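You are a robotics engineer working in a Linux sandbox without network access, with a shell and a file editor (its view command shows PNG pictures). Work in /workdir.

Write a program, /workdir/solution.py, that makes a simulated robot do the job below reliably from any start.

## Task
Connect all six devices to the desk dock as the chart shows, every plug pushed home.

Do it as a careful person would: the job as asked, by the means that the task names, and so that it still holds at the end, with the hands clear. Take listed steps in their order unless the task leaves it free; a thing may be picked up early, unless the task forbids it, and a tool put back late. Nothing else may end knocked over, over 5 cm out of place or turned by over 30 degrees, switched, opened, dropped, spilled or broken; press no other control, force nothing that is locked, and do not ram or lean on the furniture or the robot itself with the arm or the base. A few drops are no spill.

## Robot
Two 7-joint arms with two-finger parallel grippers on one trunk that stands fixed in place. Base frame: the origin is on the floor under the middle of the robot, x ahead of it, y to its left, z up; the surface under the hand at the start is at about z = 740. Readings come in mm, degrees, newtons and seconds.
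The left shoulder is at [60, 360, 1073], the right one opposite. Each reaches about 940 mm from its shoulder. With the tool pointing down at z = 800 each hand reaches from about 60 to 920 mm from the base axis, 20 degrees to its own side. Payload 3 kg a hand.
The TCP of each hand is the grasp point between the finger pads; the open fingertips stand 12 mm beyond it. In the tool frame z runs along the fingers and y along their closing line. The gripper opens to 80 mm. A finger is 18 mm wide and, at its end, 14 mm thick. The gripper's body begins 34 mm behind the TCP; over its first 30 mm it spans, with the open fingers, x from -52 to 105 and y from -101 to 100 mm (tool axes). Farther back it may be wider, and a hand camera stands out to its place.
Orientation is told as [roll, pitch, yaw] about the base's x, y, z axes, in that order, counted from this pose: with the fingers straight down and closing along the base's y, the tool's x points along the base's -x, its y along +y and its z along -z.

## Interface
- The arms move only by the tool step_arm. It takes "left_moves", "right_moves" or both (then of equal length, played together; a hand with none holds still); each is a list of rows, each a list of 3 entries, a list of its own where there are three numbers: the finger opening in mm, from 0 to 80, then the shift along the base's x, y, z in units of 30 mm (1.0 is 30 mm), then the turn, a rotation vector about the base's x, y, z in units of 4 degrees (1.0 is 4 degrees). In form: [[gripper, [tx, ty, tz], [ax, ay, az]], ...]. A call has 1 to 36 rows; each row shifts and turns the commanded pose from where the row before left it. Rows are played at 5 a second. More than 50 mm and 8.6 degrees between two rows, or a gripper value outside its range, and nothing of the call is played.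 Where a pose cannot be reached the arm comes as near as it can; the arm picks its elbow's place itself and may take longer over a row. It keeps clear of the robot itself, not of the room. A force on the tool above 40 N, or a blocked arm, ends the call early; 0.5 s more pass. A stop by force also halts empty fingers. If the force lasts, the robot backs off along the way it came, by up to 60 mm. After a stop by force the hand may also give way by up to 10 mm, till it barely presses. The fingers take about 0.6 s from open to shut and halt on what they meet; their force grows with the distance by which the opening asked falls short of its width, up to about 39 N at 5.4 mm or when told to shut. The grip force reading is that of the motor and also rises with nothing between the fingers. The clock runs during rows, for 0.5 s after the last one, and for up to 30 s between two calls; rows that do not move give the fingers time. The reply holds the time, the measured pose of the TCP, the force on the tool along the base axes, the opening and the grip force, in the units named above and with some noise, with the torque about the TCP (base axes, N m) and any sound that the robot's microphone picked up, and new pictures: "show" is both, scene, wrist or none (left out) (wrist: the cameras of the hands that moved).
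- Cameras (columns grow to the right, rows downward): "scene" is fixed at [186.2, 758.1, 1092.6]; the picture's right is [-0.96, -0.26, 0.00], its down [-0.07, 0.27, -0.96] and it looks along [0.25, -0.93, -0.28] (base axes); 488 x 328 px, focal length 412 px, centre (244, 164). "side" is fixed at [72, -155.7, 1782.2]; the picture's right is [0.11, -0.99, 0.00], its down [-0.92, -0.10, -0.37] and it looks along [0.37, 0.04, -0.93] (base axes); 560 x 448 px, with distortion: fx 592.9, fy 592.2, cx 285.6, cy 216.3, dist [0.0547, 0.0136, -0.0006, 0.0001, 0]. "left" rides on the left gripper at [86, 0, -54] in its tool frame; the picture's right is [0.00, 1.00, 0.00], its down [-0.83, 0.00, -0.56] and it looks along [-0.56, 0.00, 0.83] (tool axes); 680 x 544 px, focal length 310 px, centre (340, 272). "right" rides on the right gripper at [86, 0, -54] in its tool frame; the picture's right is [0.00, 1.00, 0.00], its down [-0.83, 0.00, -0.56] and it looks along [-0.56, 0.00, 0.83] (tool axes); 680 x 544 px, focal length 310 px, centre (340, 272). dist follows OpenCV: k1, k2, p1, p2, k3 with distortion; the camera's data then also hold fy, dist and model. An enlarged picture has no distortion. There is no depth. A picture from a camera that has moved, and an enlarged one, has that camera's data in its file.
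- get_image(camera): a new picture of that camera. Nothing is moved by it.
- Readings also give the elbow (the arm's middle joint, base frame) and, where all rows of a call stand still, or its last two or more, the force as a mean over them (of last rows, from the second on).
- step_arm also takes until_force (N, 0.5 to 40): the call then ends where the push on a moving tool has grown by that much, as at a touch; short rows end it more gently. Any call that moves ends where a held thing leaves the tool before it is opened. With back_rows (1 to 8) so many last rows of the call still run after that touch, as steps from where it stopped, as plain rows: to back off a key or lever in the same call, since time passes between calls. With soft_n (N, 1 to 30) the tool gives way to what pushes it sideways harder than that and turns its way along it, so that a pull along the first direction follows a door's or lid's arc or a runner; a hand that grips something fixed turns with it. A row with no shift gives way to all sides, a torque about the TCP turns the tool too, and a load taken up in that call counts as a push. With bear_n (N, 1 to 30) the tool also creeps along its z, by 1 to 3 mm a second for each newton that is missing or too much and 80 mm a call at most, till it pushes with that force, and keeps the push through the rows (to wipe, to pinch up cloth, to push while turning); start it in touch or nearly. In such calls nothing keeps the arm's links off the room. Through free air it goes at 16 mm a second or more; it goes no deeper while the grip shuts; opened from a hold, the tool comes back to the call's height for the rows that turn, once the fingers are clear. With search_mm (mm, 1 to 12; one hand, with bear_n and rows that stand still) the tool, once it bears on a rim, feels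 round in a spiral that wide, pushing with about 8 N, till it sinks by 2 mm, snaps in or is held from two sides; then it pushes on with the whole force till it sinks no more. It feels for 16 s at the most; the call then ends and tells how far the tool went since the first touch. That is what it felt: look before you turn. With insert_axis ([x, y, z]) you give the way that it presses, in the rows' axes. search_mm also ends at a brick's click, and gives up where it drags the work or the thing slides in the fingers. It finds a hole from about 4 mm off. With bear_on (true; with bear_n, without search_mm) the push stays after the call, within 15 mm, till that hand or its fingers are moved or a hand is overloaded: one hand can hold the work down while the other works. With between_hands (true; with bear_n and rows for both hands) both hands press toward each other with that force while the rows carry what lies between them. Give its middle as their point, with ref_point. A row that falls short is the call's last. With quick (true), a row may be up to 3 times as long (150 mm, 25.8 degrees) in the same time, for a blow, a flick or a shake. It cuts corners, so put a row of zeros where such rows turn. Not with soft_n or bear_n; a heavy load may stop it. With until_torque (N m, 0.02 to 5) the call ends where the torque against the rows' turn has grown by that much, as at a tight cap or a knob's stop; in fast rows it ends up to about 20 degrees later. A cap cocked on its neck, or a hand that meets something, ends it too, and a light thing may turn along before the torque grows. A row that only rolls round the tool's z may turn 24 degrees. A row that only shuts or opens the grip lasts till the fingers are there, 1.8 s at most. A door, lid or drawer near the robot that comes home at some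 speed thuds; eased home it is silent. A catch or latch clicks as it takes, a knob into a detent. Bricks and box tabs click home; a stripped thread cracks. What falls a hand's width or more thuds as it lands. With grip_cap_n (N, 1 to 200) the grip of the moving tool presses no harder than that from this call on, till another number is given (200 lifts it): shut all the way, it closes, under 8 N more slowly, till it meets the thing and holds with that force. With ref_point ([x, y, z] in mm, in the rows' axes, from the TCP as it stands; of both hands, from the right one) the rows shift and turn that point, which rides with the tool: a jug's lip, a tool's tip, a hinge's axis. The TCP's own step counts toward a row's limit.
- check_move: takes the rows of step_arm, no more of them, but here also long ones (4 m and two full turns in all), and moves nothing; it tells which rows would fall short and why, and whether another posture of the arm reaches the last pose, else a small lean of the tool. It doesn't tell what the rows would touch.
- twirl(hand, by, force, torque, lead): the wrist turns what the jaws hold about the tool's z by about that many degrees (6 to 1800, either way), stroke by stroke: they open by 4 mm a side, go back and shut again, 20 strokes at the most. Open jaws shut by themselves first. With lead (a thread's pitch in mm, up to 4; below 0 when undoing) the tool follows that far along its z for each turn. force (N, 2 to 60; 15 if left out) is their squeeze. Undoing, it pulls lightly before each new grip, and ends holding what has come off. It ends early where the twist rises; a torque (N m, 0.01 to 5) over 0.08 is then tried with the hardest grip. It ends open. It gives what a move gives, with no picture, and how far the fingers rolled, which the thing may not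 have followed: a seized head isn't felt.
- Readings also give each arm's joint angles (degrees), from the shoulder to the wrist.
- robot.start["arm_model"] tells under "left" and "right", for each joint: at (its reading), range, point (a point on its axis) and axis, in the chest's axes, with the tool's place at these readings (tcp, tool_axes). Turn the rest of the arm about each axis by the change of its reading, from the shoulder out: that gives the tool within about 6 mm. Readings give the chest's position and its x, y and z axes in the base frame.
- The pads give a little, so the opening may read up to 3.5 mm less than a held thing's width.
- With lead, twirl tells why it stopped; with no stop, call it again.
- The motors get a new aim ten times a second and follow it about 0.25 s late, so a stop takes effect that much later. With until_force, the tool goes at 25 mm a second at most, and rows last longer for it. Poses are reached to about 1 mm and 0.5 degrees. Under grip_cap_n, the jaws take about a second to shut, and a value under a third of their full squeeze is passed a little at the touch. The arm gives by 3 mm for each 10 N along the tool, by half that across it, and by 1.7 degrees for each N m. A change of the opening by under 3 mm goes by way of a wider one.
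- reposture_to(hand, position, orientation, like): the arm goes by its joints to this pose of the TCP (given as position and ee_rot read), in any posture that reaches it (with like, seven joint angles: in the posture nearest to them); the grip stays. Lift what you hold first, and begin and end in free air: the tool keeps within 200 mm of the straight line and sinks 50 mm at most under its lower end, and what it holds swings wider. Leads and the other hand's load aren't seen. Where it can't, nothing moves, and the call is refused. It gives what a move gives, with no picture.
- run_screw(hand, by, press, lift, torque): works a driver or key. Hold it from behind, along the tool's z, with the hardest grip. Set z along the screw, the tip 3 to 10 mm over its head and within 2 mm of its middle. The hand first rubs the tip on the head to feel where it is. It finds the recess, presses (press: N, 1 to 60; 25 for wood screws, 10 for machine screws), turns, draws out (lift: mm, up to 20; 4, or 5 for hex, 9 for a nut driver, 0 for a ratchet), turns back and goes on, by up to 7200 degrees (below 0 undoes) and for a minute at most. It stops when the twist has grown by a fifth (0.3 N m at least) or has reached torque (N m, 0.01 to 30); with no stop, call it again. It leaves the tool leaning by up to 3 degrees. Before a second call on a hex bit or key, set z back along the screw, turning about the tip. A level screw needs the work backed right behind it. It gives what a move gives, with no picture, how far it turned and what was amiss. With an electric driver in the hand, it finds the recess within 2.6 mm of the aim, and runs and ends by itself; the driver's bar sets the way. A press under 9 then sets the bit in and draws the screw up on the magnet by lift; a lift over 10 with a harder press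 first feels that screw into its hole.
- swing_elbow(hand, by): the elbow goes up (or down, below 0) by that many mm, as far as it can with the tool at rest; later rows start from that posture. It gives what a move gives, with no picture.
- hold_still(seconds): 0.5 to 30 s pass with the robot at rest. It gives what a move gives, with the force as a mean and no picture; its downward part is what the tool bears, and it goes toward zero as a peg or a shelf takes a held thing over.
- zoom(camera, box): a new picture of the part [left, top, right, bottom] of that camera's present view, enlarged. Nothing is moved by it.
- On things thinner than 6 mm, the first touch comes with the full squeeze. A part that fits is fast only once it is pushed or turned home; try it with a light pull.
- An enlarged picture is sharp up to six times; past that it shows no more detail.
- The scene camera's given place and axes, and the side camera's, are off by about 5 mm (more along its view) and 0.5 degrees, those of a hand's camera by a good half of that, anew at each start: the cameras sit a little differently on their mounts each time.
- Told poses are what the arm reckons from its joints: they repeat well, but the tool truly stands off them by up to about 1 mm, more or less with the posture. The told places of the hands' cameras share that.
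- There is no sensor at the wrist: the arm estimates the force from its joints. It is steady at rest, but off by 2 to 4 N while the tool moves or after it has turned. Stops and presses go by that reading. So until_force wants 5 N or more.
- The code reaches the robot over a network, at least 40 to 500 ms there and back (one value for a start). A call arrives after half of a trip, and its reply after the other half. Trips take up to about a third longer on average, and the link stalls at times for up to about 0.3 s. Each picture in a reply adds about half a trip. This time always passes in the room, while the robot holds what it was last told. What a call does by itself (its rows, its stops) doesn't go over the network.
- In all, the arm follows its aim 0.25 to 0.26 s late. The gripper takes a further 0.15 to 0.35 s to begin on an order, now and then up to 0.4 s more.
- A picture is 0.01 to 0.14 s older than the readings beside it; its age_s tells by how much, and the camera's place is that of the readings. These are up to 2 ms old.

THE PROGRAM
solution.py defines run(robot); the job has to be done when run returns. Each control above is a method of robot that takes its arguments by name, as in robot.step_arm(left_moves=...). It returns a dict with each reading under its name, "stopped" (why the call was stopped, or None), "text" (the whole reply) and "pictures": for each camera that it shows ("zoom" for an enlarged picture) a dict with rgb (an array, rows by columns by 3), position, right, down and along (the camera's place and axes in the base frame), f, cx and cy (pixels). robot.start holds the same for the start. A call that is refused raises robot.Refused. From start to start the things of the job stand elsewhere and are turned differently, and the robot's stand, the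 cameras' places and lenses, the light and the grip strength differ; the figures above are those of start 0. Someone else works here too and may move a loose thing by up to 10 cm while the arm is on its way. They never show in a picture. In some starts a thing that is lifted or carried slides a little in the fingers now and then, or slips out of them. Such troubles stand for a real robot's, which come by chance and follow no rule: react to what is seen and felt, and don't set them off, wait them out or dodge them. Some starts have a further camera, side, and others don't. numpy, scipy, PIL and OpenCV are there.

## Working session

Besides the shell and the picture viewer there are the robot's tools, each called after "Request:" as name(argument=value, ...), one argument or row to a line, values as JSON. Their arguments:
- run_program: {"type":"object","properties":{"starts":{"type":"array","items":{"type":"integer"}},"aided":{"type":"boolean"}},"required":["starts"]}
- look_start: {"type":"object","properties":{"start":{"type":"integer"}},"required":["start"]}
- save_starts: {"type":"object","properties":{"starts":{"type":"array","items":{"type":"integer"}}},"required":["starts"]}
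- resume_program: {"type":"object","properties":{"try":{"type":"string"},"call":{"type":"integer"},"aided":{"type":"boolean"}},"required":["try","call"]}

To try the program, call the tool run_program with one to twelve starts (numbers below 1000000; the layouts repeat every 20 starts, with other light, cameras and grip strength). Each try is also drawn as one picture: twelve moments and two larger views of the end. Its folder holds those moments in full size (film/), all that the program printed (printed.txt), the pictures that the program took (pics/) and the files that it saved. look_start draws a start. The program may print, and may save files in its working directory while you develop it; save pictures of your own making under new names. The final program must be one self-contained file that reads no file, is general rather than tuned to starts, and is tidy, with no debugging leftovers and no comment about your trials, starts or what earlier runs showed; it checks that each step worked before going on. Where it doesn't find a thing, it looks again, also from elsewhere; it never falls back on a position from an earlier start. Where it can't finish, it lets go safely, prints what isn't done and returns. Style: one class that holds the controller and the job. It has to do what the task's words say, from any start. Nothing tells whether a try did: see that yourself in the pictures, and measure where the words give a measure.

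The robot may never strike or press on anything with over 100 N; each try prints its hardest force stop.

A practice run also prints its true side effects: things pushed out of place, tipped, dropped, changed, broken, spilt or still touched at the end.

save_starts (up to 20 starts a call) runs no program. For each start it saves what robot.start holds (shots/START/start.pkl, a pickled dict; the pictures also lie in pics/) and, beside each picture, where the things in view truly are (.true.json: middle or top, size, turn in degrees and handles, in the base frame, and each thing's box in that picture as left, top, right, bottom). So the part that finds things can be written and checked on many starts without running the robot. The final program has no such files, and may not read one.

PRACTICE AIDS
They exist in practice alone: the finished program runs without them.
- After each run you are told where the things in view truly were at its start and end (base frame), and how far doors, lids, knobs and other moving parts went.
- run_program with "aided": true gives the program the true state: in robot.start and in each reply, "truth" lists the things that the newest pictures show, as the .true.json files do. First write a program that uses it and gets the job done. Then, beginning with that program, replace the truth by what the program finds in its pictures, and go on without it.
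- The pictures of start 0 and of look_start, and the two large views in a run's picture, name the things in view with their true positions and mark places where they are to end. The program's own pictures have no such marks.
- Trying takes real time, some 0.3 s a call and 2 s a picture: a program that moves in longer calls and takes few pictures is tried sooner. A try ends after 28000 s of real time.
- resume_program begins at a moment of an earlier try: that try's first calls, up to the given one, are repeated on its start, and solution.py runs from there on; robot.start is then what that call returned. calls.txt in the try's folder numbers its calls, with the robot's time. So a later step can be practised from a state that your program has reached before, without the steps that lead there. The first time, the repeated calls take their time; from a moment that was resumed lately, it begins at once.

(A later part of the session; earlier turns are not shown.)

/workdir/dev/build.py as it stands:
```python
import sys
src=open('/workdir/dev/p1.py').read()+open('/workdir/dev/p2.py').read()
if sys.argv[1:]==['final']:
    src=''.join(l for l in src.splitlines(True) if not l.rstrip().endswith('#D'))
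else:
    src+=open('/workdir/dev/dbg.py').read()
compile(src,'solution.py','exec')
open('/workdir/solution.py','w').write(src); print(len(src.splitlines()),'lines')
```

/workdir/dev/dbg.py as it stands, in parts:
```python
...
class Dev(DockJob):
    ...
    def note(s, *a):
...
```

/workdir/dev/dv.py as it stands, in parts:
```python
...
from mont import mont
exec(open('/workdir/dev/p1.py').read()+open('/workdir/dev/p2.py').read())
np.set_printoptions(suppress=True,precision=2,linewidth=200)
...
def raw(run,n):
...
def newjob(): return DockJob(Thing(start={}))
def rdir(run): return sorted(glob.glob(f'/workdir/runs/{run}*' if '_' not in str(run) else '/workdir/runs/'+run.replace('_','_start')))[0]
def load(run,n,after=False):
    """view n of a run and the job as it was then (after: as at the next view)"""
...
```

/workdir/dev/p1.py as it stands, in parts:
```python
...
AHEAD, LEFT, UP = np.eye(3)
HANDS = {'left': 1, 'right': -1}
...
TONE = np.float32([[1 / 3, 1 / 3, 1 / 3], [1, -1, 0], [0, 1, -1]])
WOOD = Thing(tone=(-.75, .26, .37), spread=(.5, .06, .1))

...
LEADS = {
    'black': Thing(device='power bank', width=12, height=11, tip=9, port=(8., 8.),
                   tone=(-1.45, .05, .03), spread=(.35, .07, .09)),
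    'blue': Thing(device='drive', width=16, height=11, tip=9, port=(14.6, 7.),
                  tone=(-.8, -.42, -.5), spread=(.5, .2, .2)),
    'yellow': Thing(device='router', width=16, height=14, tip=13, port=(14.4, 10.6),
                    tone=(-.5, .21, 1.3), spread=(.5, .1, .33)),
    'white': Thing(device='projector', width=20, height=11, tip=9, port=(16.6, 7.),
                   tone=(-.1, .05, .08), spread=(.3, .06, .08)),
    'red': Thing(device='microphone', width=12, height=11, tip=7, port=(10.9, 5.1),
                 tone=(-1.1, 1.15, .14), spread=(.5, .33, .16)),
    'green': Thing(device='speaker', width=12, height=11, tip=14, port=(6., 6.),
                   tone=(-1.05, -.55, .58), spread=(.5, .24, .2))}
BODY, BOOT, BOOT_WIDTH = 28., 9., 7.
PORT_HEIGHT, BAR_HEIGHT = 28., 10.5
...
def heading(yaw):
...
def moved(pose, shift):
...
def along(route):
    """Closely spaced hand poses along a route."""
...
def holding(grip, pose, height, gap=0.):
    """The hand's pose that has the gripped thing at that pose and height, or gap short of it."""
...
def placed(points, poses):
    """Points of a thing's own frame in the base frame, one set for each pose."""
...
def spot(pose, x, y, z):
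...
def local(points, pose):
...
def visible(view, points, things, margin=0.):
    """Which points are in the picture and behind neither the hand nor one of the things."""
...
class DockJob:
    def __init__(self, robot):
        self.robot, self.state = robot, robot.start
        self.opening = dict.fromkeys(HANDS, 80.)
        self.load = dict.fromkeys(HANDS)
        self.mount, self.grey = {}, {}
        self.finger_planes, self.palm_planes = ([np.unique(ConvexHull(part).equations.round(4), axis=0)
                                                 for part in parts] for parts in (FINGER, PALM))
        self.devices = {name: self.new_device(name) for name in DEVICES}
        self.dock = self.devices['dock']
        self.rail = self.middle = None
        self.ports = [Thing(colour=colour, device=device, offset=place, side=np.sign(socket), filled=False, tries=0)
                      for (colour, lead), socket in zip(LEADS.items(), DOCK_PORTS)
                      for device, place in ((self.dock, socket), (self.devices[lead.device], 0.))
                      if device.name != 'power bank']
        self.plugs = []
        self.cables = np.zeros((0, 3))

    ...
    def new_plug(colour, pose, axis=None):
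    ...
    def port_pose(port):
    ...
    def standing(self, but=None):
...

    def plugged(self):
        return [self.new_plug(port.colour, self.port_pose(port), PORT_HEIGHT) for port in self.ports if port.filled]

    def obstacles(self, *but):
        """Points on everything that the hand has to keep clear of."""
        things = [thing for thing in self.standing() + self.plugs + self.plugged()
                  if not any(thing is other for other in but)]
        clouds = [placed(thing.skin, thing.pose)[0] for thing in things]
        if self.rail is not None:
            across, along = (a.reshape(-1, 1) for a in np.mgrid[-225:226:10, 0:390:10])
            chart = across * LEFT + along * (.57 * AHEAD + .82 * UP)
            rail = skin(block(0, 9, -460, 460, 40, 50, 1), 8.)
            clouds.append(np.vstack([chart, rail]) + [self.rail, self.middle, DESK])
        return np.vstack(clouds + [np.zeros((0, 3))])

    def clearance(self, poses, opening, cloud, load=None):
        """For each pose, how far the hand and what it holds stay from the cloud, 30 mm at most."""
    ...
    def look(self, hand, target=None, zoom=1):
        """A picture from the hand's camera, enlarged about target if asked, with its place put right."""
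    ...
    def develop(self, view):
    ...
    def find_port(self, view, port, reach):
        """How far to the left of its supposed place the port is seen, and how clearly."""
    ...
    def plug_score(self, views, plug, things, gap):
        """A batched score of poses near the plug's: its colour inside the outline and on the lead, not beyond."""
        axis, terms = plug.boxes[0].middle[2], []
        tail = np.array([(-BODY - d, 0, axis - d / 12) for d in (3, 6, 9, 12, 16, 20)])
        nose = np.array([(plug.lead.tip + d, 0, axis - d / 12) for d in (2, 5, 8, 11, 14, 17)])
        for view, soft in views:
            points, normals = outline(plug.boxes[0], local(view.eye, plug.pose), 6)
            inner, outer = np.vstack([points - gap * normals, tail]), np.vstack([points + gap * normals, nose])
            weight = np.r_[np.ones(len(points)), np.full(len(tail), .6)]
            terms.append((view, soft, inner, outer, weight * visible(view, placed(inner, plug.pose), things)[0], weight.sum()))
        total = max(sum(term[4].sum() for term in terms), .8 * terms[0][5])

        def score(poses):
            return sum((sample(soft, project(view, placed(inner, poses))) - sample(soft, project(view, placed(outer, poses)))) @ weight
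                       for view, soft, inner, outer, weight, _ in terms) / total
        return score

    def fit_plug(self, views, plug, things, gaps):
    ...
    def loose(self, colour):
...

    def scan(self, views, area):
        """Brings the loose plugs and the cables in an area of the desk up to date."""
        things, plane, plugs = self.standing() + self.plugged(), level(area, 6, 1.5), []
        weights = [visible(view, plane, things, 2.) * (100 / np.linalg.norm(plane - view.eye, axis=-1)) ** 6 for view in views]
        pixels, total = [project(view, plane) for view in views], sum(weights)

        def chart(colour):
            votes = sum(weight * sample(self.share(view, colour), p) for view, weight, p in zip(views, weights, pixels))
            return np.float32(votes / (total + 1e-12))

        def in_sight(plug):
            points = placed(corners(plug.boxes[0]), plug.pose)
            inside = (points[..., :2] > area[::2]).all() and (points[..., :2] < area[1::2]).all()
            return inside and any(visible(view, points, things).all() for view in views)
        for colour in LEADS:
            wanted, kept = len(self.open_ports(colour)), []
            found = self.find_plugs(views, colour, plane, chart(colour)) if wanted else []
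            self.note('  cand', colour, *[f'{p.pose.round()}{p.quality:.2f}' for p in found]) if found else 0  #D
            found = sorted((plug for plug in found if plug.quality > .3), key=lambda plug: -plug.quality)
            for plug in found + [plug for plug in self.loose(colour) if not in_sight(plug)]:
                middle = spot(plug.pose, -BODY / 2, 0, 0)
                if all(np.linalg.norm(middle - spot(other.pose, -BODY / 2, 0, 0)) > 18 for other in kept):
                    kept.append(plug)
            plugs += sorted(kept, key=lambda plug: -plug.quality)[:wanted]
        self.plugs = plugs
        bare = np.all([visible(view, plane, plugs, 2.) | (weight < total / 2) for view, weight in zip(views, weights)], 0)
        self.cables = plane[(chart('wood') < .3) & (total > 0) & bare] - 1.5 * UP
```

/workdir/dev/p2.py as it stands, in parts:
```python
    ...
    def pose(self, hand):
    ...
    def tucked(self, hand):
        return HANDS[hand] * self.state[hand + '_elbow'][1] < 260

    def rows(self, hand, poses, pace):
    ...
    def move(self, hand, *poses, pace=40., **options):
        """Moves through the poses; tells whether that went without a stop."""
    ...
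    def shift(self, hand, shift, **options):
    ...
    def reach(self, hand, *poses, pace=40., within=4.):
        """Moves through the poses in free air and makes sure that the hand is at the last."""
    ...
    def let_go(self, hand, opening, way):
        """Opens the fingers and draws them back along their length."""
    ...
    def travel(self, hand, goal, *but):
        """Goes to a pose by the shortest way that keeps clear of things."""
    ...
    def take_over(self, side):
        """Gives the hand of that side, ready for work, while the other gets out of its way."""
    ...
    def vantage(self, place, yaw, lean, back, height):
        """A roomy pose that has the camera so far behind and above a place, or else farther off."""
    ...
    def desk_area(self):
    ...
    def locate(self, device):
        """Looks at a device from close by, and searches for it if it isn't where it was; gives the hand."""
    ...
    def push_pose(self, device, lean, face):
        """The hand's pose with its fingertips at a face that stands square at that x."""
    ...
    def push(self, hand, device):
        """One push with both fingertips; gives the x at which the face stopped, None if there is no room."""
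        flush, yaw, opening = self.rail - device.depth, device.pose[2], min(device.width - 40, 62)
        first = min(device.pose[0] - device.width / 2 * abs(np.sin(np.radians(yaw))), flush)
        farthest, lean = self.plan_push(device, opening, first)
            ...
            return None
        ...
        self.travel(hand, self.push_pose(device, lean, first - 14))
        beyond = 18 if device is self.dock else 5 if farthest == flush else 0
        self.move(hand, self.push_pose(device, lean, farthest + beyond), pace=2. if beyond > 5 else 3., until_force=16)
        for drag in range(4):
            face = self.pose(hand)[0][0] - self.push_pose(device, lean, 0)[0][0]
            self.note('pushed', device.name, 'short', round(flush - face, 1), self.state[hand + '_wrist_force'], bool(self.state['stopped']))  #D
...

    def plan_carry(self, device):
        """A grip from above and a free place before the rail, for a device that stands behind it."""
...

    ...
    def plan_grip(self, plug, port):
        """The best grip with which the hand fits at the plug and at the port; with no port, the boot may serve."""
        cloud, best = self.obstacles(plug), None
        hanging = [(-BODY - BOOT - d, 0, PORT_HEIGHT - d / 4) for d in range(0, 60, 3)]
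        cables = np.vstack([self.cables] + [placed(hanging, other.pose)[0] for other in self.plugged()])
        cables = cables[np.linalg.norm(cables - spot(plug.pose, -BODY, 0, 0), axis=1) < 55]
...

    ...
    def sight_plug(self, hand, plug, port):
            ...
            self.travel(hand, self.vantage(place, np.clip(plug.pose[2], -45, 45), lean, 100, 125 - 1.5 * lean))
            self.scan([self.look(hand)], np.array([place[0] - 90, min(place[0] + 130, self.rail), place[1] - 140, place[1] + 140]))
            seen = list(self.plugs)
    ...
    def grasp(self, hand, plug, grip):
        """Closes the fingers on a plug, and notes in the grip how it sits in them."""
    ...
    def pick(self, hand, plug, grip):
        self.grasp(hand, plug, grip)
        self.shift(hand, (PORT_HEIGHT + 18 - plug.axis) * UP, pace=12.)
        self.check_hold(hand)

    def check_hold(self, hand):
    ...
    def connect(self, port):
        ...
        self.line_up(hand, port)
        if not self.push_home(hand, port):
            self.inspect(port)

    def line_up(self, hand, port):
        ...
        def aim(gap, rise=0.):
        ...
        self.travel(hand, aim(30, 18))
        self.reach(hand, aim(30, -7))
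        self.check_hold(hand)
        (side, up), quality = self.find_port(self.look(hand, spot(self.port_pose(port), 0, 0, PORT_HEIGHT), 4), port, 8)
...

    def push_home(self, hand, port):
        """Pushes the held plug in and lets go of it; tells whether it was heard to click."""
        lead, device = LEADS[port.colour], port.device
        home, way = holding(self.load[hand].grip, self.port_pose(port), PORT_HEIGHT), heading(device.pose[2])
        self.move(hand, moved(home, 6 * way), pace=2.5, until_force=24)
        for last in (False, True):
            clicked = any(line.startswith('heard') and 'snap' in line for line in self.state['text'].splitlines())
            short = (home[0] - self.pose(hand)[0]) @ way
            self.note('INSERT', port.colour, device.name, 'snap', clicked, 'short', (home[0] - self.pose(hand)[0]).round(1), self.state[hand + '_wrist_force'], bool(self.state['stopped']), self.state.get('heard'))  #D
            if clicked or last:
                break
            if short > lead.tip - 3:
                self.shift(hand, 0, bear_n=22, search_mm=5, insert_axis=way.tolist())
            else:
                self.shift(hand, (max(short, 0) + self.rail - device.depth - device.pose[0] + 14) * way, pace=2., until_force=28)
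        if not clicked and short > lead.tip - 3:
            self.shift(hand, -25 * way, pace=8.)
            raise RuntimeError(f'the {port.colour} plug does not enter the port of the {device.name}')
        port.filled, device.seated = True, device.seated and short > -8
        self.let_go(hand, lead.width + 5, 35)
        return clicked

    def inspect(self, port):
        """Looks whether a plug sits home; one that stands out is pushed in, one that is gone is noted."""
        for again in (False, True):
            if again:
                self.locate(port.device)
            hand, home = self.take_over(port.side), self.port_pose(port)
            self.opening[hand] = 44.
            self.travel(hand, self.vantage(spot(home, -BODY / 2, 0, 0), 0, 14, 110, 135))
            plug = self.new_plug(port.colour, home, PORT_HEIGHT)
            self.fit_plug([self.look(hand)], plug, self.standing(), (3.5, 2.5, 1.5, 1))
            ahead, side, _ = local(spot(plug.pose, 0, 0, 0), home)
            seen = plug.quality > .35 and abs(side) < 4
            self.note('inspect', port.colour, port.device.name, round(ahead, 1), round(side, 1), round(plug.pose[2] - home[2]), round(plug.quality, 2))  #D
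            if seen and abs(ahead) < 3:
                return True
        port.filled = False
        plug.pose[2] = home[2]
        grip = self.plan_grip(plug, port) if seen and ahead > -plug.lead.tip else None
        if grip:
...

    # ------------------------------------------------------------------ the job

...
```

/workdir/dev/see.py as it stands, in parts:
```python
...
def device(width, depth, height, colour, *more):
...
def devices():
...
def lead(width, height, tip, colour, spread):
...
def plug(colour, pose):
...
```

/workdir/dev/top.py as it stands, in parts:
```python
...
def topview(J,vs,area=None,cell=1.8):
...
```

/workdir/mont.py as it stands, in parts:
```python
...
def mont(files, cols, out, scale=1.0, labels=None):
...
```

```bash
cd /workdir/dev; cat > t7.py <<'E'
# survey regression on the saved views
from dv import *
E={}
for s in map(int,sys.argv[1:]):
    run=f's{s}'; J=newjob(); vs=[J.develop(raw(run,n)) for n in('topl','ovl','topr','ovr')]; o=[]
    D,P=pickle.load(open(f'/workdir/runs/s{s}/all.pkl','rb'))
    for k in D: J.devices[k].pose=D[k]
    J.rail,J.middle=D['dock'][0]+92,D['dock'][1]
    t1=time.process_time(); T={}
    for v in vs:
        for u in v.truth:
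            if u['name'].endswith('plug'): T[tuple(u['centre'])]=u
    C={}; fp=J.find_plugs
    def f(views,c,*a):
        r=fp(views,c,*a); C[c]=sorted([p.quality for p in r],reverse=True); return r
    J.find_plugs=f
    J.scan(vs,J.desk_area())
    for c in LEADS:
        n=1 if c=='black' else 2; F=J.loose(c)
        if len(F)<n: o.append(f'{c} LACK {np.round(C[c],2)}')
        for p in F:
            mid=p.pose[:2]+heading(p.pose[2])[:2]*(p.lead.tip-BODY-9)/2
            u=min([u for u in T.values() if u['name'].startswith(c)],key=lambda u:np.linalg.norm(u['centre'][:2]-mid))
            e=np.r_[(mid-u['centre'][:2]),p.pose[2]-u['yaw']-90]
            if np.abs(e[:2]).max()<30:
                E.setdefault(c,[]).append(np.r_[e,p.quality])
                if np.abs(e).max()>12: o.append(f'{c} off {e.round()}')
            else: o.append(f'{c} MISS {p.pose.round()} {p.quality:.2f}')
        E.setdefault(c+' false',[]).extend([[q] for q in C[c][n:n+1]])
    if o: print(s,*o,round(time.process_time()-t1,1),len(J.cables),sep='|')
for k,e in E.items():
    if 'false' in k: print(k,np.sort(np.ravel(e))[-4:])
    else: print(k,len(e),np.mean(e,0),np.std(e,0),np.sort(np.array(e)[:,3])[:4])
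E
time python t7.py $(seq 20 39)
```

```text
20|white MISS [ 463. -502.   -2.] 0.64|7.8|5314
21|white MISS [ 483. -443.    8.] 0.76|7.5|5160
22|white MISS [ 568. -321.   14.] 0.67|7.7|7459
23|white MISS [ 551. -502.    0.] 0.72|9.4|7224
24|white MISS [ 486. -437.   14.] 0.74|8.7|4258
25|white MISS [ 636. -475.    9.] 0.68|8.0|6895
26|white MISS [ 473. -418.   -8.] 0.75|7.3|6546
27|white MISS [ 469. -407.    6.] 0.76|7.2|5087
28|white MISS [ 486. -404.   -5.] 0.77|7.7|5595
29|white MISS [ 417. -446.  -14.] 0.67|6.6|4948
30|white MISS [ 543. -466.   -2.] 0.74|6.3|7805
31|white MISS [ 459. -485.   -6.] 0.70|6.2|6530
32|white MISS [ 462. -463.    6.] 0.70|6.2|4777
33|white MISS [ 594. -506.    2.] 0.69|6.3|7778
34|white MISS [ 553. -352.   -1.] 0.71|6.7|6526
35|white MISS [ 584. -549.   -2.] 0.69|6.7|8295
36|white MISS [ 597. -502.    2.] 0.71|6.6|7338
37|white MISS [ 500. -462.   -1.] 0.75|6.6|7132
38|white MISS [ 498. -359.   15.] 0.76|7.5|5791
39|white MISS [ 553. -450.   -0.] 0.76|7.0|7373
black 20 [-1.32 -0.44 -1.05  0.53] [2.18 1.29 3.52 0.06] [0.37 0.45 0.5  0.5 ]
black false [0.57 0.58 0.59 0.6 ]
blue 40 [-0.62  0.1  -0.03  0.83] [1.15 0.88 1.24 0.04] [0.65 0.74 0.78 0.79]
blue false [0.83 0.84 0.84 0.84]
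yellow 40 [-0.95  0.11 -1.04  0.67] [1.09 1.12 1.97 0.04] [0.58 0.61 0.61 0.62]
yellow false [0.66 0.67 0.68 0.68]
white 20 [-0.58  0.76  0.05  0.59] [1.14 1.42 1.52 0.09] [0.48 0.49 0.5  0.5 ]
white false [0.67 0.69 0.69 0.71]
red 40 [-0.07  0.16 -0.93  0.61] [1.4  1.5  2.88 0.04] [0.52 0.55 0.55 0.55]
red false [0.59 0.61 0.63 0.66]
green 40 [-0.44  0.29 -1.    0.73] [1.27 0.95 2.14 0.04] [0.59 0.64 0.66 0.69]
green false [0.73 0.75 0.75 0.75]
real	2m26.713s
user	2m25.320s
sys	0m2.307s
```

```bash
cd /workdir/dev; python - <<'E'
s=open('t7.py').read()
s=s.replace("C[c]=sorted([p.quality for p in r],reverse=True); return r","C[c]=sorted(r,key=lambda p:-p.quality); return r")
s=s.replace("{np.round(C[c],2)}","{np.round([p.quality for p in C[c]],2)}")
s=s.replace("            else: o.append(f'{c} MISS","            elif c!='white' or p.pose[1]>J.middle-200: o.append(f'{c} MISS")
s=s.replace("[[q] for q in C[c][n:n+1]]","[[p.quality] for p in C[c] if all(np.linalg.norm(p.pose[:2]-q.pose[:2])>18 for q in F)]")
open('t7.py','w').write(s)
E
(python t7.py $(seq 20 39) > /tmp/old.txt &) ; sleep 3; python - <<'E'
s=open('/workdir/dev/p1.py').read()
for a,b in [("WOOD = Thing(tone=(-.75, .26, .37), spread=(.5, .06, .1))","WOOD = Thing(tone=(-.95, .27, .38), spread=(.65, .06, .1))"),
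("tone=(-1.45, .05, .03), spread=(.35, .07, .09))","tone=(-1.65, .05, .04), spread=(.45, .06, .08))"),
("tone=(-.8, -.42, -.5), spread=(.5, .2, .2))","tone=(-1.05, -.45, -.52), spread=(.5, .2, .2))"),
("tone=(-.5, .21, 1.3), spread=(.5, .1, .33))","tone=(-.7, .21, 1.45), spread=(.5, .1, .38))"),
("tone=(-.1, .05, .08), spread=(.3, .06, .08))","tone=(-.17, .05, .07), spread=(.3, .06, .08))"),
("tone=(-1.1, 1.15, .14), spread=(.5, .33, .16))","tone=(-1.3, 1.3, .17), spread=(.5, .3, .16))"),
("tone=(-1.05, -.55, .58), spread=(.5, .24, .2))","tone=(-1.2, -.58, .64), spread=(.5, .22, .2))"),
("""        nose = np.array([(plug.lead.tip + d, 0, axis - d / 12) for d in (2, 5, 8, 11, 14, 17)])
""","""        beyond = np.array([(plug.lead.tip + d, 0, axis - d / 12) for d in (2, 5, 8, 11, 14, 17)])
        if axis == PORT_HEIGHT:
            beyond = tail + np.outer([9, -9] * 3, LEFT)
"""),
("np.vstack([points + gap * normals, nose])","np.vstack([points + gap * normals, beyond])")]:
    assert a in s,a
    s=s.replace(a,b)
open('/workdir/dev/p1.py','w').write(s)
E
python t7.py $(seq 20 39); sleep 5; echo OLD; cat /tmp/old.txt
```

```text
black 20 [-1.41 -0.3  -0.82  0.55] [2.18 1.3  3.62 0.06] [0.4  0.47 0.49 0.5 ]
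black false [0.22 0.22 0.23 0.24]
blue 40 [-0.64 -0.   -0.09  0.83] [1.15 0.78 1.25 0.03] [0.67 0.75 0.79 0.81]
blue false [0.17 0.25 0.26 0.27]
yellow 40 [-0.84  0.12 -1.34  0.67] [1.15 1.05 1.85 0.04] [0.57 0.6  0.6  0.62]
yellow false [0.32 0.33 0.35 0.47]
white 20 [-0.56  0.8  -0.05  0.61] [1.1  1.43 1.4  0.08] [0.51 0.51 0.52 0.53]
white false [0.16]
red 40 [-0.27  0.02 -0.23  0.71] [1.26 1.1  2.7  0.03] [0.63 0.66 0.67 0.67]
red false [0.33 0.34 0.35 0.39]
green 40 [-0.49  0.31 -0.56  0.77] [1.25 0.95 1.91 0.03] [0.63 0.7  0.72 0.73]
green false []
OLD
black 20 [-1.32 -0.44 -1.05  0.53] [2.18 1.29 3.52 0.06] [0.37 0.45 0.5  0.5 ]
black false [0.21 0.21 0.22 0.25]
blue 40 [-0.62  0.1  -0.03  0.83] [1.15 0.88 1.24 0.04] [0.65 0.74 0.78 0.79]
blue false [0.16 0.24 0.25 0.33]
yellow 40 [-0.95  0.11 -1.04  0.67] [1.09 1.12 1.97 0.04] [0.58 0.61 0.61 0.62]
yellow false [0.3  0.32 0.33 0.34]
white 20 [-0.58  0.76  0.05  0.59] [1.14 1.42 1.52 0.09] [0.48 0.49 0.5  0.5 ]
white false [0.19 0.19 0.21]
red 40 [-0.07  0.16 -0.93  0.61] [1.4  1.5  2.88 0.04] [0.52 0.55 0.55 0.55]
red false [0.31 0.32 0.32 0.32]
green 40 [-0.44  0.29 -1.    0.73] [1.27 0.95 2.14 0.04] [0.59 0.64 0.66 0.69]
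green false []
```

```bash
cd /workdir/dev; cat > ti.py <<'E'
from dv import *
import re,collections
Q=collections.defaultdict(list)
for run in ('017_40','017_41','017_43','017_45'):
    last=None; bad=False
    for l in open(rdir(run)+'/log.txt'):
        if l.startswith('VIEW'): last=int(l.split()[1])
        if l.startswith('TROUBLE') and 'plug' in l: break
        k=re.match(r'inspect (\w+) (\w+)',l)
        if k:
            J,v=load(run,last); c=k[1]; port=[p for p in J.ports if p.colour==c and (p.device is J.dock)==(k[2]=='dock')][0]
            home=J.port_pose(port); pl=J.new_plug(c,home,PORT_HEIGHT); J.fit_plug([v],pl,J.standing(),(3.5,2.5,1.5,1))
            a,s,_=local(spot(pl.pose,0,0,0),home); (ps,pu),pq=J.find_port(v,port,6)
            Q[c,k[2]].append(f'{a:.0f},{s:.0f}:{pl.quality:.2f}/{pq:.2f}')
        elif l.startswith('sighted') or l.startswith('confirm'):
            J,v=load(run,last)
            for port in J.ports:
                home=J.port_pose(port); q=local(v.eye,home)
                if not port.filled and port.device.seated and -190<q[0]<-70 and abs(q[1])<45 and visible(v,placed([(-45,0,28),(-1,0,28)],home),[]).all():
                    pl=J.new_plug(port.colour,home,PORT_HEIGHT); J.fit_plug([v],pl,J.standing(),(3.5,2.5,1.5,1))
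                    a,s,_=local(spot(pl.pose,0,0,0),home); (ps,pu),pq=J.find_port(v,port,6)
                    Q['empty',port.colour,port.device.name].append(f'{a:.0f},{s:.0f}:{pl.quality:.2f}/{pq:.2f}')
for k in sorted(Q): print(*k,*Q[k])
E
python ti.py
```

```text
black dock 1,0:0.51/0.46 0,1:0.45/0.44 -1,0:0.45/0.39 0,0:0.38/0.29 1,0:0.39/0.21
blue dock 0,-0:0.65/0.19 -0,0:0.69/0.18 -1,0:0.66/0.21 -1,0:0.63/0.19
blue drive 1,1:0.74/0.25 -2,0:0.77/0.38 0,-0:0.72/0.23 0,1:0.69/0.10
empty black dock -1,-12:0.18/1.00 -4,7:0.25/0.99 -6,10:0.30/0.99 0,0:0.50/0.31 1,1:0.52/0.42
empty blue dock 3,-3:0.25/1.00 -1,-8:0.17/0.99
empty blue drive -9,9:0.04/1.00 -12,2:0.00/1.00 14,-7:0.00/0.99
empty green dock 0,2:0.19/1.00 1,1:0.20/1.00 0,-12:0.17/1.00
empty green speaker 11,1:0.00/1.00 3,-4:0.00/1.00 -2,-2:0.01/1.00
empty red dock -3,5:0.18/0.99 -1,-1:0.43/0.30 0,2:0.51/0.31 2,0:0.20/0.99 -2,-2:0.43/0.36 -1,-2:0.47/0.27 4,-1:0.23/0.99
empty red microphone 9,-5:0.07/1.00
empty white dock 1,-2:0.13/0.99 -2,-2:0.10/0.99
empty white projector 5,3:0.03/1.00 -14,9:0.07/1.00
empty yellow dock 3,-5:0.23/1.00 -1,-6:0.18/0.99
empty yellow router 11,-4:0.11/1.00
green dock -1,0:0.60/0.44 -0,-1:0.63/0.30 -1,2:0.53/0.48 2,-0:0.58/0.27
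green speaker 0,0:0.78/0.45 3,1:0.79/0.35 -1,-0:0.77/0.44 2,1:0.75/0.39
red dock 0,-0:0.40/0.29 -1,2:0.42/0.31 -1,-2:0.48/0.26 -1,-0:0.46/0.29 -4,1:0.44/0.33 -3,1:0.43/0.23 1,1:0.55/0.49
red microphone -1,-1:0.45/0.25 -0,1:0.41/0.23 -1,1:0.44/0.23 -2,-2:0.44/0.32 -2,1:0.39/0.47 -3,-2:0.40/0.43 4,2:0.42/0.31 -3,-2:0.48/0.60
white dock -1,1:0.71/0.28 -1,-0:0.67/0.24 -1,1:0.71/0.25 2,0:0.69/0.14
white projector -0,0:0.64/0.17 -1,0:0.62/0.16 1,0:0.62/0.14 1,0:0.65/0.16
yellow dock 1,-0:0.58/0.31 -0,0:0.71/0.28 -1,-0:0.59/0.23 -1,0:0.53/0.25
yellow router -0,-0:0.69/0.22 -1,0:0.69/0.22 2,1:0.68/0.22 -1,-0:0.65/0.22
```

```bash
cd /workdir; grep -h "^pushed" runs/017*/log.txt | awk '{printf "%s %s %s %s %s| ", substr($2,1,4),$(NF-4),$(NF-3),$(NF-1),$NF}'; echo; cd dev; python sv.py 3 0.8 017_40:17p,18p,19p
```

```text
dock 6.7 [-2.3, -1.6] True| powe 18.1 [-3.8, -1.3] False| driv 0.7 [-3.3, -1.3] True| rout -0.4 [-3.3, -1.5] True| micr 19.0 [0.4, 0.0] True| micr 17.2 [-1.5, 0.6] True| micr 0.0 [-12.6, 0.4] False| proj -0.4 [-14.2, 0.2] False| spea -0.7 [-13.7, -0.6] False| dock 8.0 [-2.4, 0.3] True| powe 12.8 [-3.0, -0.1] False| driv 0.0 [-0.5, 0.6] True| rout -0.9 [-11.6, -1.8] False| proj -0.5 [-10.9, 1.3] False| spea 2.5 [0.5, -0.8] True| micr 0.1 [-2.9, -0.1] True| dock -7.3 [-0.8, -0.9] True| rout 3.6 [-5.6, 1.0] False| driv 2.2 [-0.7, -0.4] True| driv 0.6 [-9.1, -0.3] False| proj 2.0 [-0.2, -1.2] True| spea 8.9 [0.1, -0.1] True| spea -0.8 [-12.3, 0.9] False| micr -0.3 [-12.5, -0.1] False| proj -0.5 [-14.6, -1.3] False| dock 16.9 [-2.1, 0.0] True| driv 0.3 [-1.2, 0.3] True| rout -1.0 [-14.6, 2.4] False| proj 69.5 [0.7, -0.7] True| proj 65.9 [-0.6, 0.2] True| proj 54.3 [-0.3, 0.1] True| proj 27.7 [-1.9, 2.3] True| proj 1.4 [-0.9, 2.1] True| micr 20.7 [0.9, 0.1] True| micr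 3.4 [-4.4, -0.7] False| spea -0.9 [-10.1, -0.4] False| proj -0.6 [-12.9, -0.6] False| micr -0.1 [-14.1, 0.0] False| 
```

View /workdir/v/a.png

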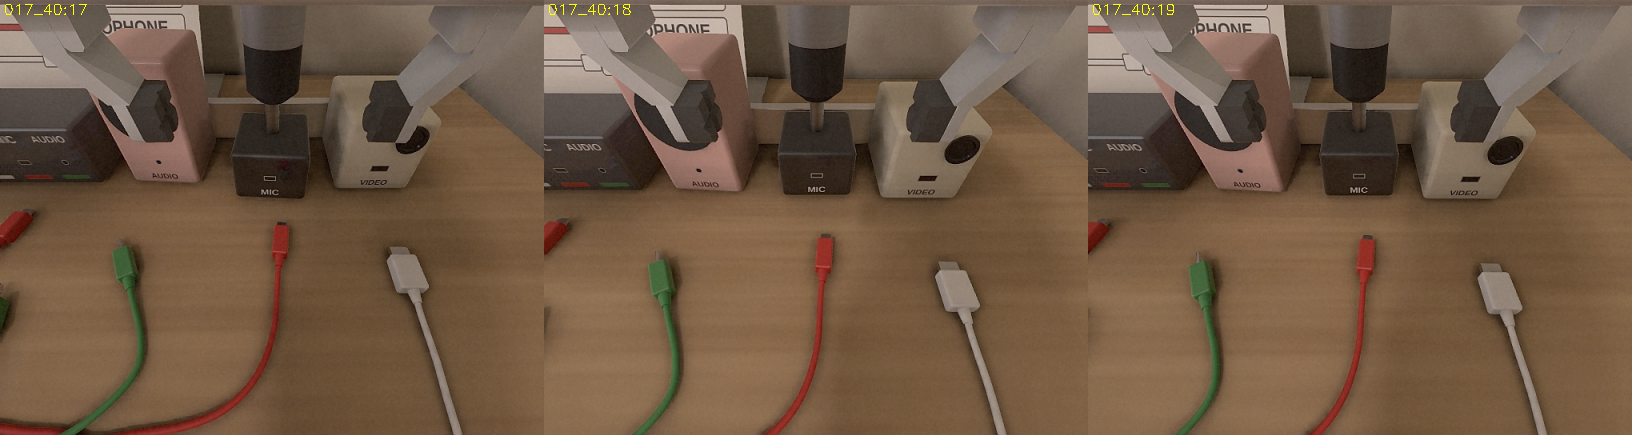

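```bash
cd /workdir; ls runs/017_start45/film | tr '\n' ' '; ls runs/017_start45 | grep -v pkl; grep -n "NEXT" runs/017_start45/log.txt | head -12 | cut -c1-150; cat dev/top.py
```

```text
00_0s.png 01_49s.png 02_86s.png 03_115s.png 04_146s.png 05_183s.png 06_258s.png 07_319s.png 08_397s.png 09_494s.png 10_684s.png 11_766s.png calls.txt
film
film.png
log.txt
pics
printed.txt
solution.py
219:NEXT green dock bla4 blu7 blu158 yel6 yel156 whi14 whi153 red28 red152 gre-1 gre152
247:NEXT black dock bla4 blu7 blu158 yel6 yel156 whi9 whi153 red25 red152 gre152
280:NEXT yellow dock blu2 blu153 yel1 yel151 whi17 whi158 red33 red157 gre157
307:NEXT blue dock blu2 blu153 yel151 whi5 whi158 red32 red157 gre157
335:NEXT white dock blu153 yel151 whi5 whi158 red32 red157 gre157
368:NEXT red dock blu158 yel156 whi153 red1 red152 gre152
398:NEXT red microphone blu158 yel156 whi153 red152 gre152
426:NEXT green speaker blu158 yel156 whi153 gre152
452:NEXT white projector blu158 yel156 whi153
477:NEXT yellow router blu158 yel156
505:NEXT blue drive blu153
621:NEXT black dock bla63
from dv import *
def topview(J,vs,area=None,cell=1.8):
    pl=level(area or (J.rail-400,J.rail-60,J.middle-520,J.middle+500),3,cell); th=J.standing()
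    W=[visible(v,pl,th)*(100/np.linalg.norm(pl-v.eye,axis=-1))**12 for v in vs]
    im=sum(w[...,None]*sample(v.rgb,project(v,pl)).astype(float)*(110/v.rgb.mean()) for v,w in zip(vs,W))/(sum(W)[...,None]+1e-30)
    im=gam(im,.8)[::-1,::-1,::-1].copy()
    for k,p in enumerate(DOCK_PORTS): 
        y=int((pl[0,-1,1]-J.middle-p)/cell); cv2.line(im,(y,0),(y,12),[(0,0,0),(255,100,0),(0,255,255),(255,255,255),(0,0,255),(0,200,0)][k] if k else (128,128,128),3)
    return im
if __name__=='__main__':
    ims=[]
    for s in sys.argv[1:]:
        J=newjob(); D,P=pickle.load(open(f'/workdir/runs/s{s}/all.pkl','rb'))
        for k in D: J.devices[k].pose=D[k]
        J.rail,J.middle=D['dock'][0]+84,D['dock'][1]
        ims.append(topview(J,[J.develop(raw('s'+s,n)) for n in('topl','ovl','topr','ovr')],cell=2.))
    mont(ims,3,'/workdir/v/a.png',1,sys.argv[1:])
```

```bash
cd /workdir/dev; cat > tp2.py <<'E'
# top-down mosaics from the views a..b of runs
from top import *
ims=[];L=[]
for a in sys.argv[1:]:
    run,ns=a.split(':'); vs=[]
    for n in ns.split(','):
        J,v=load(run,int(n),True); vs.append(v)
    J.plugged=lambda:[]
    ims.append(topview(J,vs,(J.rail-400,J.rail-60,J.middle-480,J.middle+470),1.25)); L.append(a)
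mont(ims,2,'/workdir/v/a.png',1,L)
E
grep -E "^(VIEW|sighted|port )" ../runs/017_start45/log.txt | awk '/^VIEW/{v=$2;next}{printf "%s:%s/%s ", v,$1,$2}' | cut -c1-600; python tp2.py 017_45:0,1,2,3,4,5 017_45:51,52,53,56,57,58,59,60,61,62,65 017_40:0,1,2,3,4,5 017_40:48,49,52,53,54,57,58,59,60,61,62 017_41:0,1,2,3,4,5 017_41:42,43,46,47,48,51,52,53,54,55,56
```

```text
15:sighted/white 29:sighted/green 30:port/green 31:sighted/black 32:port/black 33:sighted/yellow 34:port/yellow 35:sighted/blue 36:port/blue 37:sighted/white 38:port/white 39:sighted/red 40:port/red 41:sighted/red 42:port/red 43:sighted/green 44:port/green 45:sighted/white 46:port/white 47:sighted/yellow 48:port/yellow 49:sighted/blue 50:port/blue 69:sighted/black 70:sighted/black 71:sighted/black 72:sighted/black 73:sighted/black 74:sighted/black 75:sighted/black 76:sighted/black 90:sighted/red 91:sighted/red 92:sighted/red 93:sighted/red 95:sighted/red 96:sighted/red 97:sighted/red 98:sighte
```

View /workdir/v/a.png

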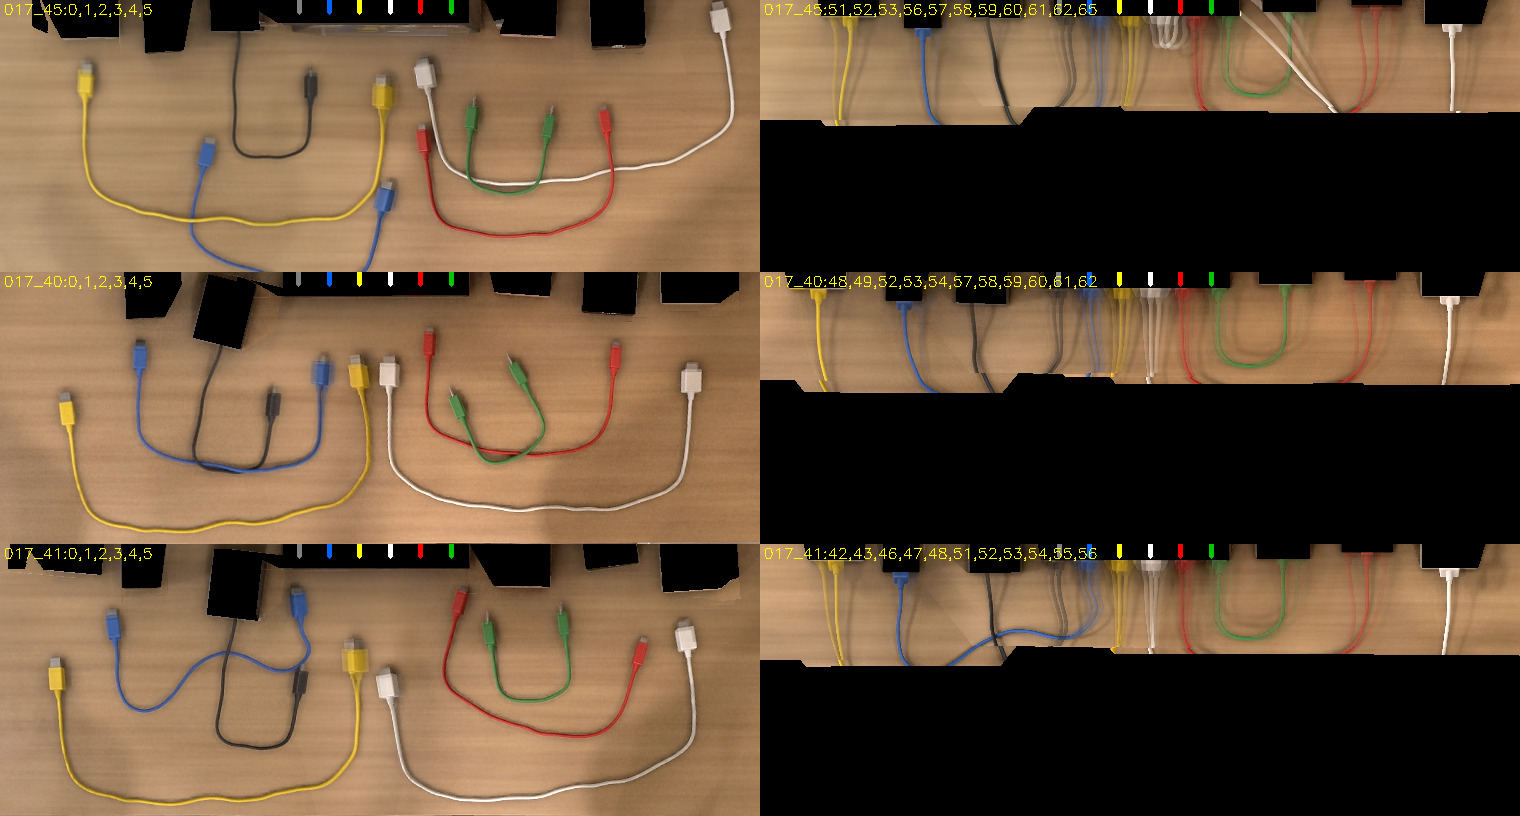

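```bash
cd /workdir/dev; cp p1.py p1_v2.py; cp p2.py p2_v2.py; python - <<'E'
def sub(f,pairs):
    s=open(f).read()
    for a,b in pairs:
        assert s.count(a)==1,(s.count(a),a)
        s=s.replace(a,b)
    open(f,'w').write(s)
sub('p1.py',[
('''    def scan(self, views, area):
        """Brings the loose plugs and the cables in an area of the desk up to date."""''','''    def scan(self, views, area, least=.33):
        """Brings the loose plugs and the cables in an area of the desk up to date."""'''),
("if plug.quality > .3), key","if plug.quality > least), key"),
])
sub('p2.py',[
("        return HANDS[hand] * self.state[hand + '_elbow'][1] < 260\n","        return self.state[hand + '_joint angles'][4] > 12\n"),
('''        beyond = 18 if device is self.dock else 5 if farthest == flush else 0
        self.move(hand, self.push_pose(device, lean, farthest + beyond), pace=2. if beyond > 5 else 3., until_force=16)
        for drag in range(4):
''','''        beyond = 50 if device is self.dock else 5 if farthest == flush else 0
        self.shove(hand, self.push_pose(device, lean, farthest + beyond))
        for drag in range(4):
'''),
('''    def plan_carry(self, device):''','''    def shove(self, hand, goal):
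        """Pushes toward a pose, and on again after a stop for as long as that gains ground."""
        for _ in range(6):
            before = self.pose(hand)[0][0]
            if self.move(hand, goal, pace=2.5, until_force=16) or self.pose(hand)[0][0] < before + 2.5:
                return
            if self.pose(hand)[0][0] > goal[0][0] - 7:
                return

    def plan_carry(self, device):'''),
("place[1] - 140, place[1] + 140]))","place[1] - 140, place[1] + 140]), .42)"),
('''        self.grasp(hand, plug, grip)
        self.shift(hand, (PORT_HEIGHT + 18 - plug.axis) * UP, pace=12.)
        self.check_hold(hand)
''','''        """Grips and lifts a plug; if a cable lies across its front, it is first drawn out from under that."""
        self.grasp(hand, plug, grip)
        start, cloud = self.pose(hand), self.obstacles()
        draped = np.abs(local(self.cables, plug.pose)[:, :2] - [4, 0]) < [plug.lead.tip + 4, plug.lead.width / 2 + 10]
        self.note('draped', draped.all(1).sum())  #D
        for back in (32, 24, 16) if draped.all(1).sum() > 12 else ():
            drawn = moved(start, 5 * UP - back * heading(plug.pose[2]))
            if drawn[0][0] > 335 and self.clearance(along([start, drawn]), grip.width, cloud, self.load[hand]).min() > .5:
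                self.move(hand, drawn, pace=6., until_force=12)
                break
        self.shift(hand, (start[0][2] + PORT_HEIGHT + 18 - plug.axis - self.pose(hand)[0][2]) * UP, pace=12.)
        self.check_hold(hand)
'''),
('''        if not self.push_home(hand, port):
            self.inspect(port)
''','''        if not self.push_home(hand, port):
            self.inspect(port, doubtful=True)
'''),
("        self.reach(hand, aim(30, -7))\n","        self.reach(hand, aim(30, -7 - max(grip.lean - 14, 0) / 4))\n"),
])
s=open('p2.py').read()
a=s.index('    def push_home(self'); b=s.index('    # ------------------------------------------------------------------ the job')
s=s[:a]+'''    def push_home(self, hand, port):
        """Pushes the held plug in and lets go of it; tells whether it was heard to click."""
        lead, device = LEADS[port.colour], port.device
        home, way = holding(self.load[hand].grip, self.port_pose(port), PORT_HEIGHT), heading(device.pose[2])
        self.move(hand, moved(home, 5 * way), pace=2.5, until_force=24)
        searched = False
        for step in range(10):
            clicked = 'snap' in str(self.state.get('heard'))
            short = (home[0] - self.pose(hand)[0]) @ way
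            entered = short < lead.tip - 3
            self.note('INSERT', port.colour, device.name, 'snap', clicked, 'short', (home[0] - self.pose(hand)[0]).round(1), self.state[hand + '_wrist_force'], bool(self.state['stopped']), self.state.get('heard'))  #D
            if clicked or step == 9 or (searched and not entered) or way @ self.state[hand + '_wrist_force'] < -26:
                break
            if entered:
                self.shift(hand, 2.5 * way)
            else:
                self.shift(hand, 0, bear_n=20, search_mm=5, insert_axis=way.tolist())
                searched = True
        if not clicked and not entered:
            self.shift(hand, -25 * way, pace=8.)
            raise RuntimeError(f'the {port.colour} plug does not enter the port of the {device.name}')
        port.filled, device.seated = True, device.seated and short > -9
        self.let_go(hand, lead.width + 5, 35)
        return clicked

    def inspect(self, port, doubtful=False):
        """Tells whether all is well at a filled port. An empty port is noted, a plug that stands out is pushed in."""
        for again in (False, True):
            if again:
                self.locate(port.device)
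            hand, home = self.take_over(port.side), self.port_pose(port)
            self.opening[hand] = 44.
            self.travel(hand, self.vantage(spot(home, -BODY / 2, 0, 0), 0, 14, 110, 135))
            view = self.look(hand)
            if self.find_port(view, port, 8)[1] > .85:
                port.filled = False
                return False
            plug = self.fit_plug([view], self.new_plug(port.colour, home, PORT_HEIGHT), self.standing(), (3.5, 2.5, 1.5, 1))
            ahead, side, _ = local(spot(plug.pose, 0, 0, 0), home)
            seen = plug.quality > .33 and abs(side) < 4
            self.note('inspect', port.colour, port.device.name, round(ahead, 1), round(side, 1), round(plug.pose[2] - home[2]), round(plug.quality, 2))  #D
            if seen and -3.5 < ahead < 8:
                break
        if not seen or ahead < -plug.lead.tip:
            raise RuntimeError(f'the {port.colour} plug in the {port.device.name} is not clearly seen')
        if ahead > -3.5 and not doubtful:
            return True
        plug.pose = np.r_[spot(home, ahead, 0, 0)[:2], home[2]]
        port.filled = False
        grip = self.plan_grip(plug, port)
        port.filled = True
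        if grip:
            self.grasp(hand, plug, grip)
            self.push_home(hand, port)
        return False

'''+s[b:]
open('p2.py','w').write(s)
E
```

```text
(no output)
```

```bash
cd /workdir/dev; cat > ed.py <<'E'
def sub(f,pairs):
    s=open('/workdir/dev/'+f).read()
    for a,b in pairs:
        assert s.count(a)==1,(s.count(a),a)
        s=s.replace(a,b)
    open('/workdir/dev/'+f,'w').write(s)
E
python - <<'E'
from ed import sub
sub('p1.py',[
('''    def plugged(self):
        return [self.new_plug(port.colour, self.port_pose(port), PORT_HEIGHT) for port in self.ports if port.filled]
''','''    def plugged(self, *but):
        return [self.new_plug(port.colour, self.port_pose(port), PORT_HEIGHT) for port in self.ports
                if port.filled and not any(port is other for other in but)]
'''),
("self.standing() + self.plugs + self.plugged()\n","self.standing() + self.plugs + self.plugged(*but)\n"),
('''        self.ports = [Thing(colour=colour, device=device, offset=place, side=np.sign(socket), filled=False, tries=0)
''','''        self.ports = [Thing(colour=colour, device=device, offset=place, side=np.sign(socket),
                            filled=False, pressed=False, tries=0)
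'''),
])
sub('p2.py',[
("        cloud, best = self.obstacles(plug), None\n","        cloud, best = self.obstacles(plug, port), None\n"),
("for other in self.plugged()])","for other in self.plugged(port)])"),
('''        if not clicked and not entered:
            self.shift(hand, -25 * way, pace=8.)
            raise RuntimeError(f'the {port.colour} plug does not enter the port of the {device.name}')
        port.filled, device.seated = True, device.seated and short > -9
''','''        port.filled, device.seated = clicked or entered, device.seated and short > -9
        if not port.filled:
            self.shift(hand, -25 * way, pace=8.)
            raise RuntimeError(f'the {port.colour} plug does not enter the port of the {device.name}')
'''),
('''        for again in (False, True):
            if again:
                self.locate(port.device)
''','''        least = -6 if port.pressed else -3.5
        for again in (False, True):
            if again:
                self.locate(port.device)
'''),
("                port.filled = False\n                return False\n","                port.filled = port.pressed = False\n                return False\n"),
("            if seen and -3.5 < ahead < 8:\n","            if seen and least < ahead < 8:\n"),
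('''            raise RuntimeError(f'the {port.colour} plug in the {port.device.name} is not clearly seen')
        if ahead > -3.5 and not doubtful:
''','''            print(f'The {port.colour} plug in the {port.device.name} is not clearly seen.')
            return True
        if ahead > least and not doubtful:
'''),
('''        port.filled = False
        grip = self.plan_grip(plug, port)
        port.filled = True
        if grip:
''','''        grip, port.pressed = self.plan_grip(plug, port), True
        if grip:
'''),
])
E
python build.py; cat > /workdir/dev/lg.sh <<'E'
#!/bin/bash
# summary of runs
for r in /workdir/runs/$1*; do echo "== $(basename $r) $(tail -1 $r/printed.txt)"; python3 - $r <<'P'
import sys,re
L=open(sys.argv[1]+'/log.txt').read().split('\n'); o=[]; t=0; v=0
for l in L:
    m=re.match(r'\s+#(\d+) t([\d.]+)',l)
    if m:
        t=float(m[2]); n=m[1]
        if 'passed its limit' in l or 'block' in l: o.append(f'[STOP#{n}]')
        h=re.search(r"heard[^']*",l)
        if h and 'snap' not in h[0]: o.append(f'[{h[0]}#{n}]')
    w=l.split()
    if not w: continue
    if w[0]=='VIEW': v=w[1]
    if w[0]=='TROUBLE': o.append(f'\n  !! t{t:.0f} #{n} v{v} {l[8:120]}\n')
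    if w[0]=='carry': o.append('CARRY')
    if w[0]=='lay': o.append('LAY')
    if w[0]=='draped' and int(w[1])>12: o.append(f'dr{w[1]}')
    if w[0]=='NEXT': o.append(f'{w[1][:3]}/{w[2][:3]}')
    if w[0]=='port' and (float(w[-1])<.85 or abs(float(w[-3]))>3.5): o.append(f'port(v{v} {" ".join(w[-3:])})')
    if w[0]=='INSERT' and 'False short' in l: o.append('~')
    if w[0]=='inspect' and (float(w[-1])<.36 or not -3.5<float(w[-4])<5): o.append(f'insp(v{v} {w[1][:3]} {" ".join(w[-4:])})')
print(' ',*o)
P
done
E
chmod +x lg.sh
```

```text
1191 lines
```

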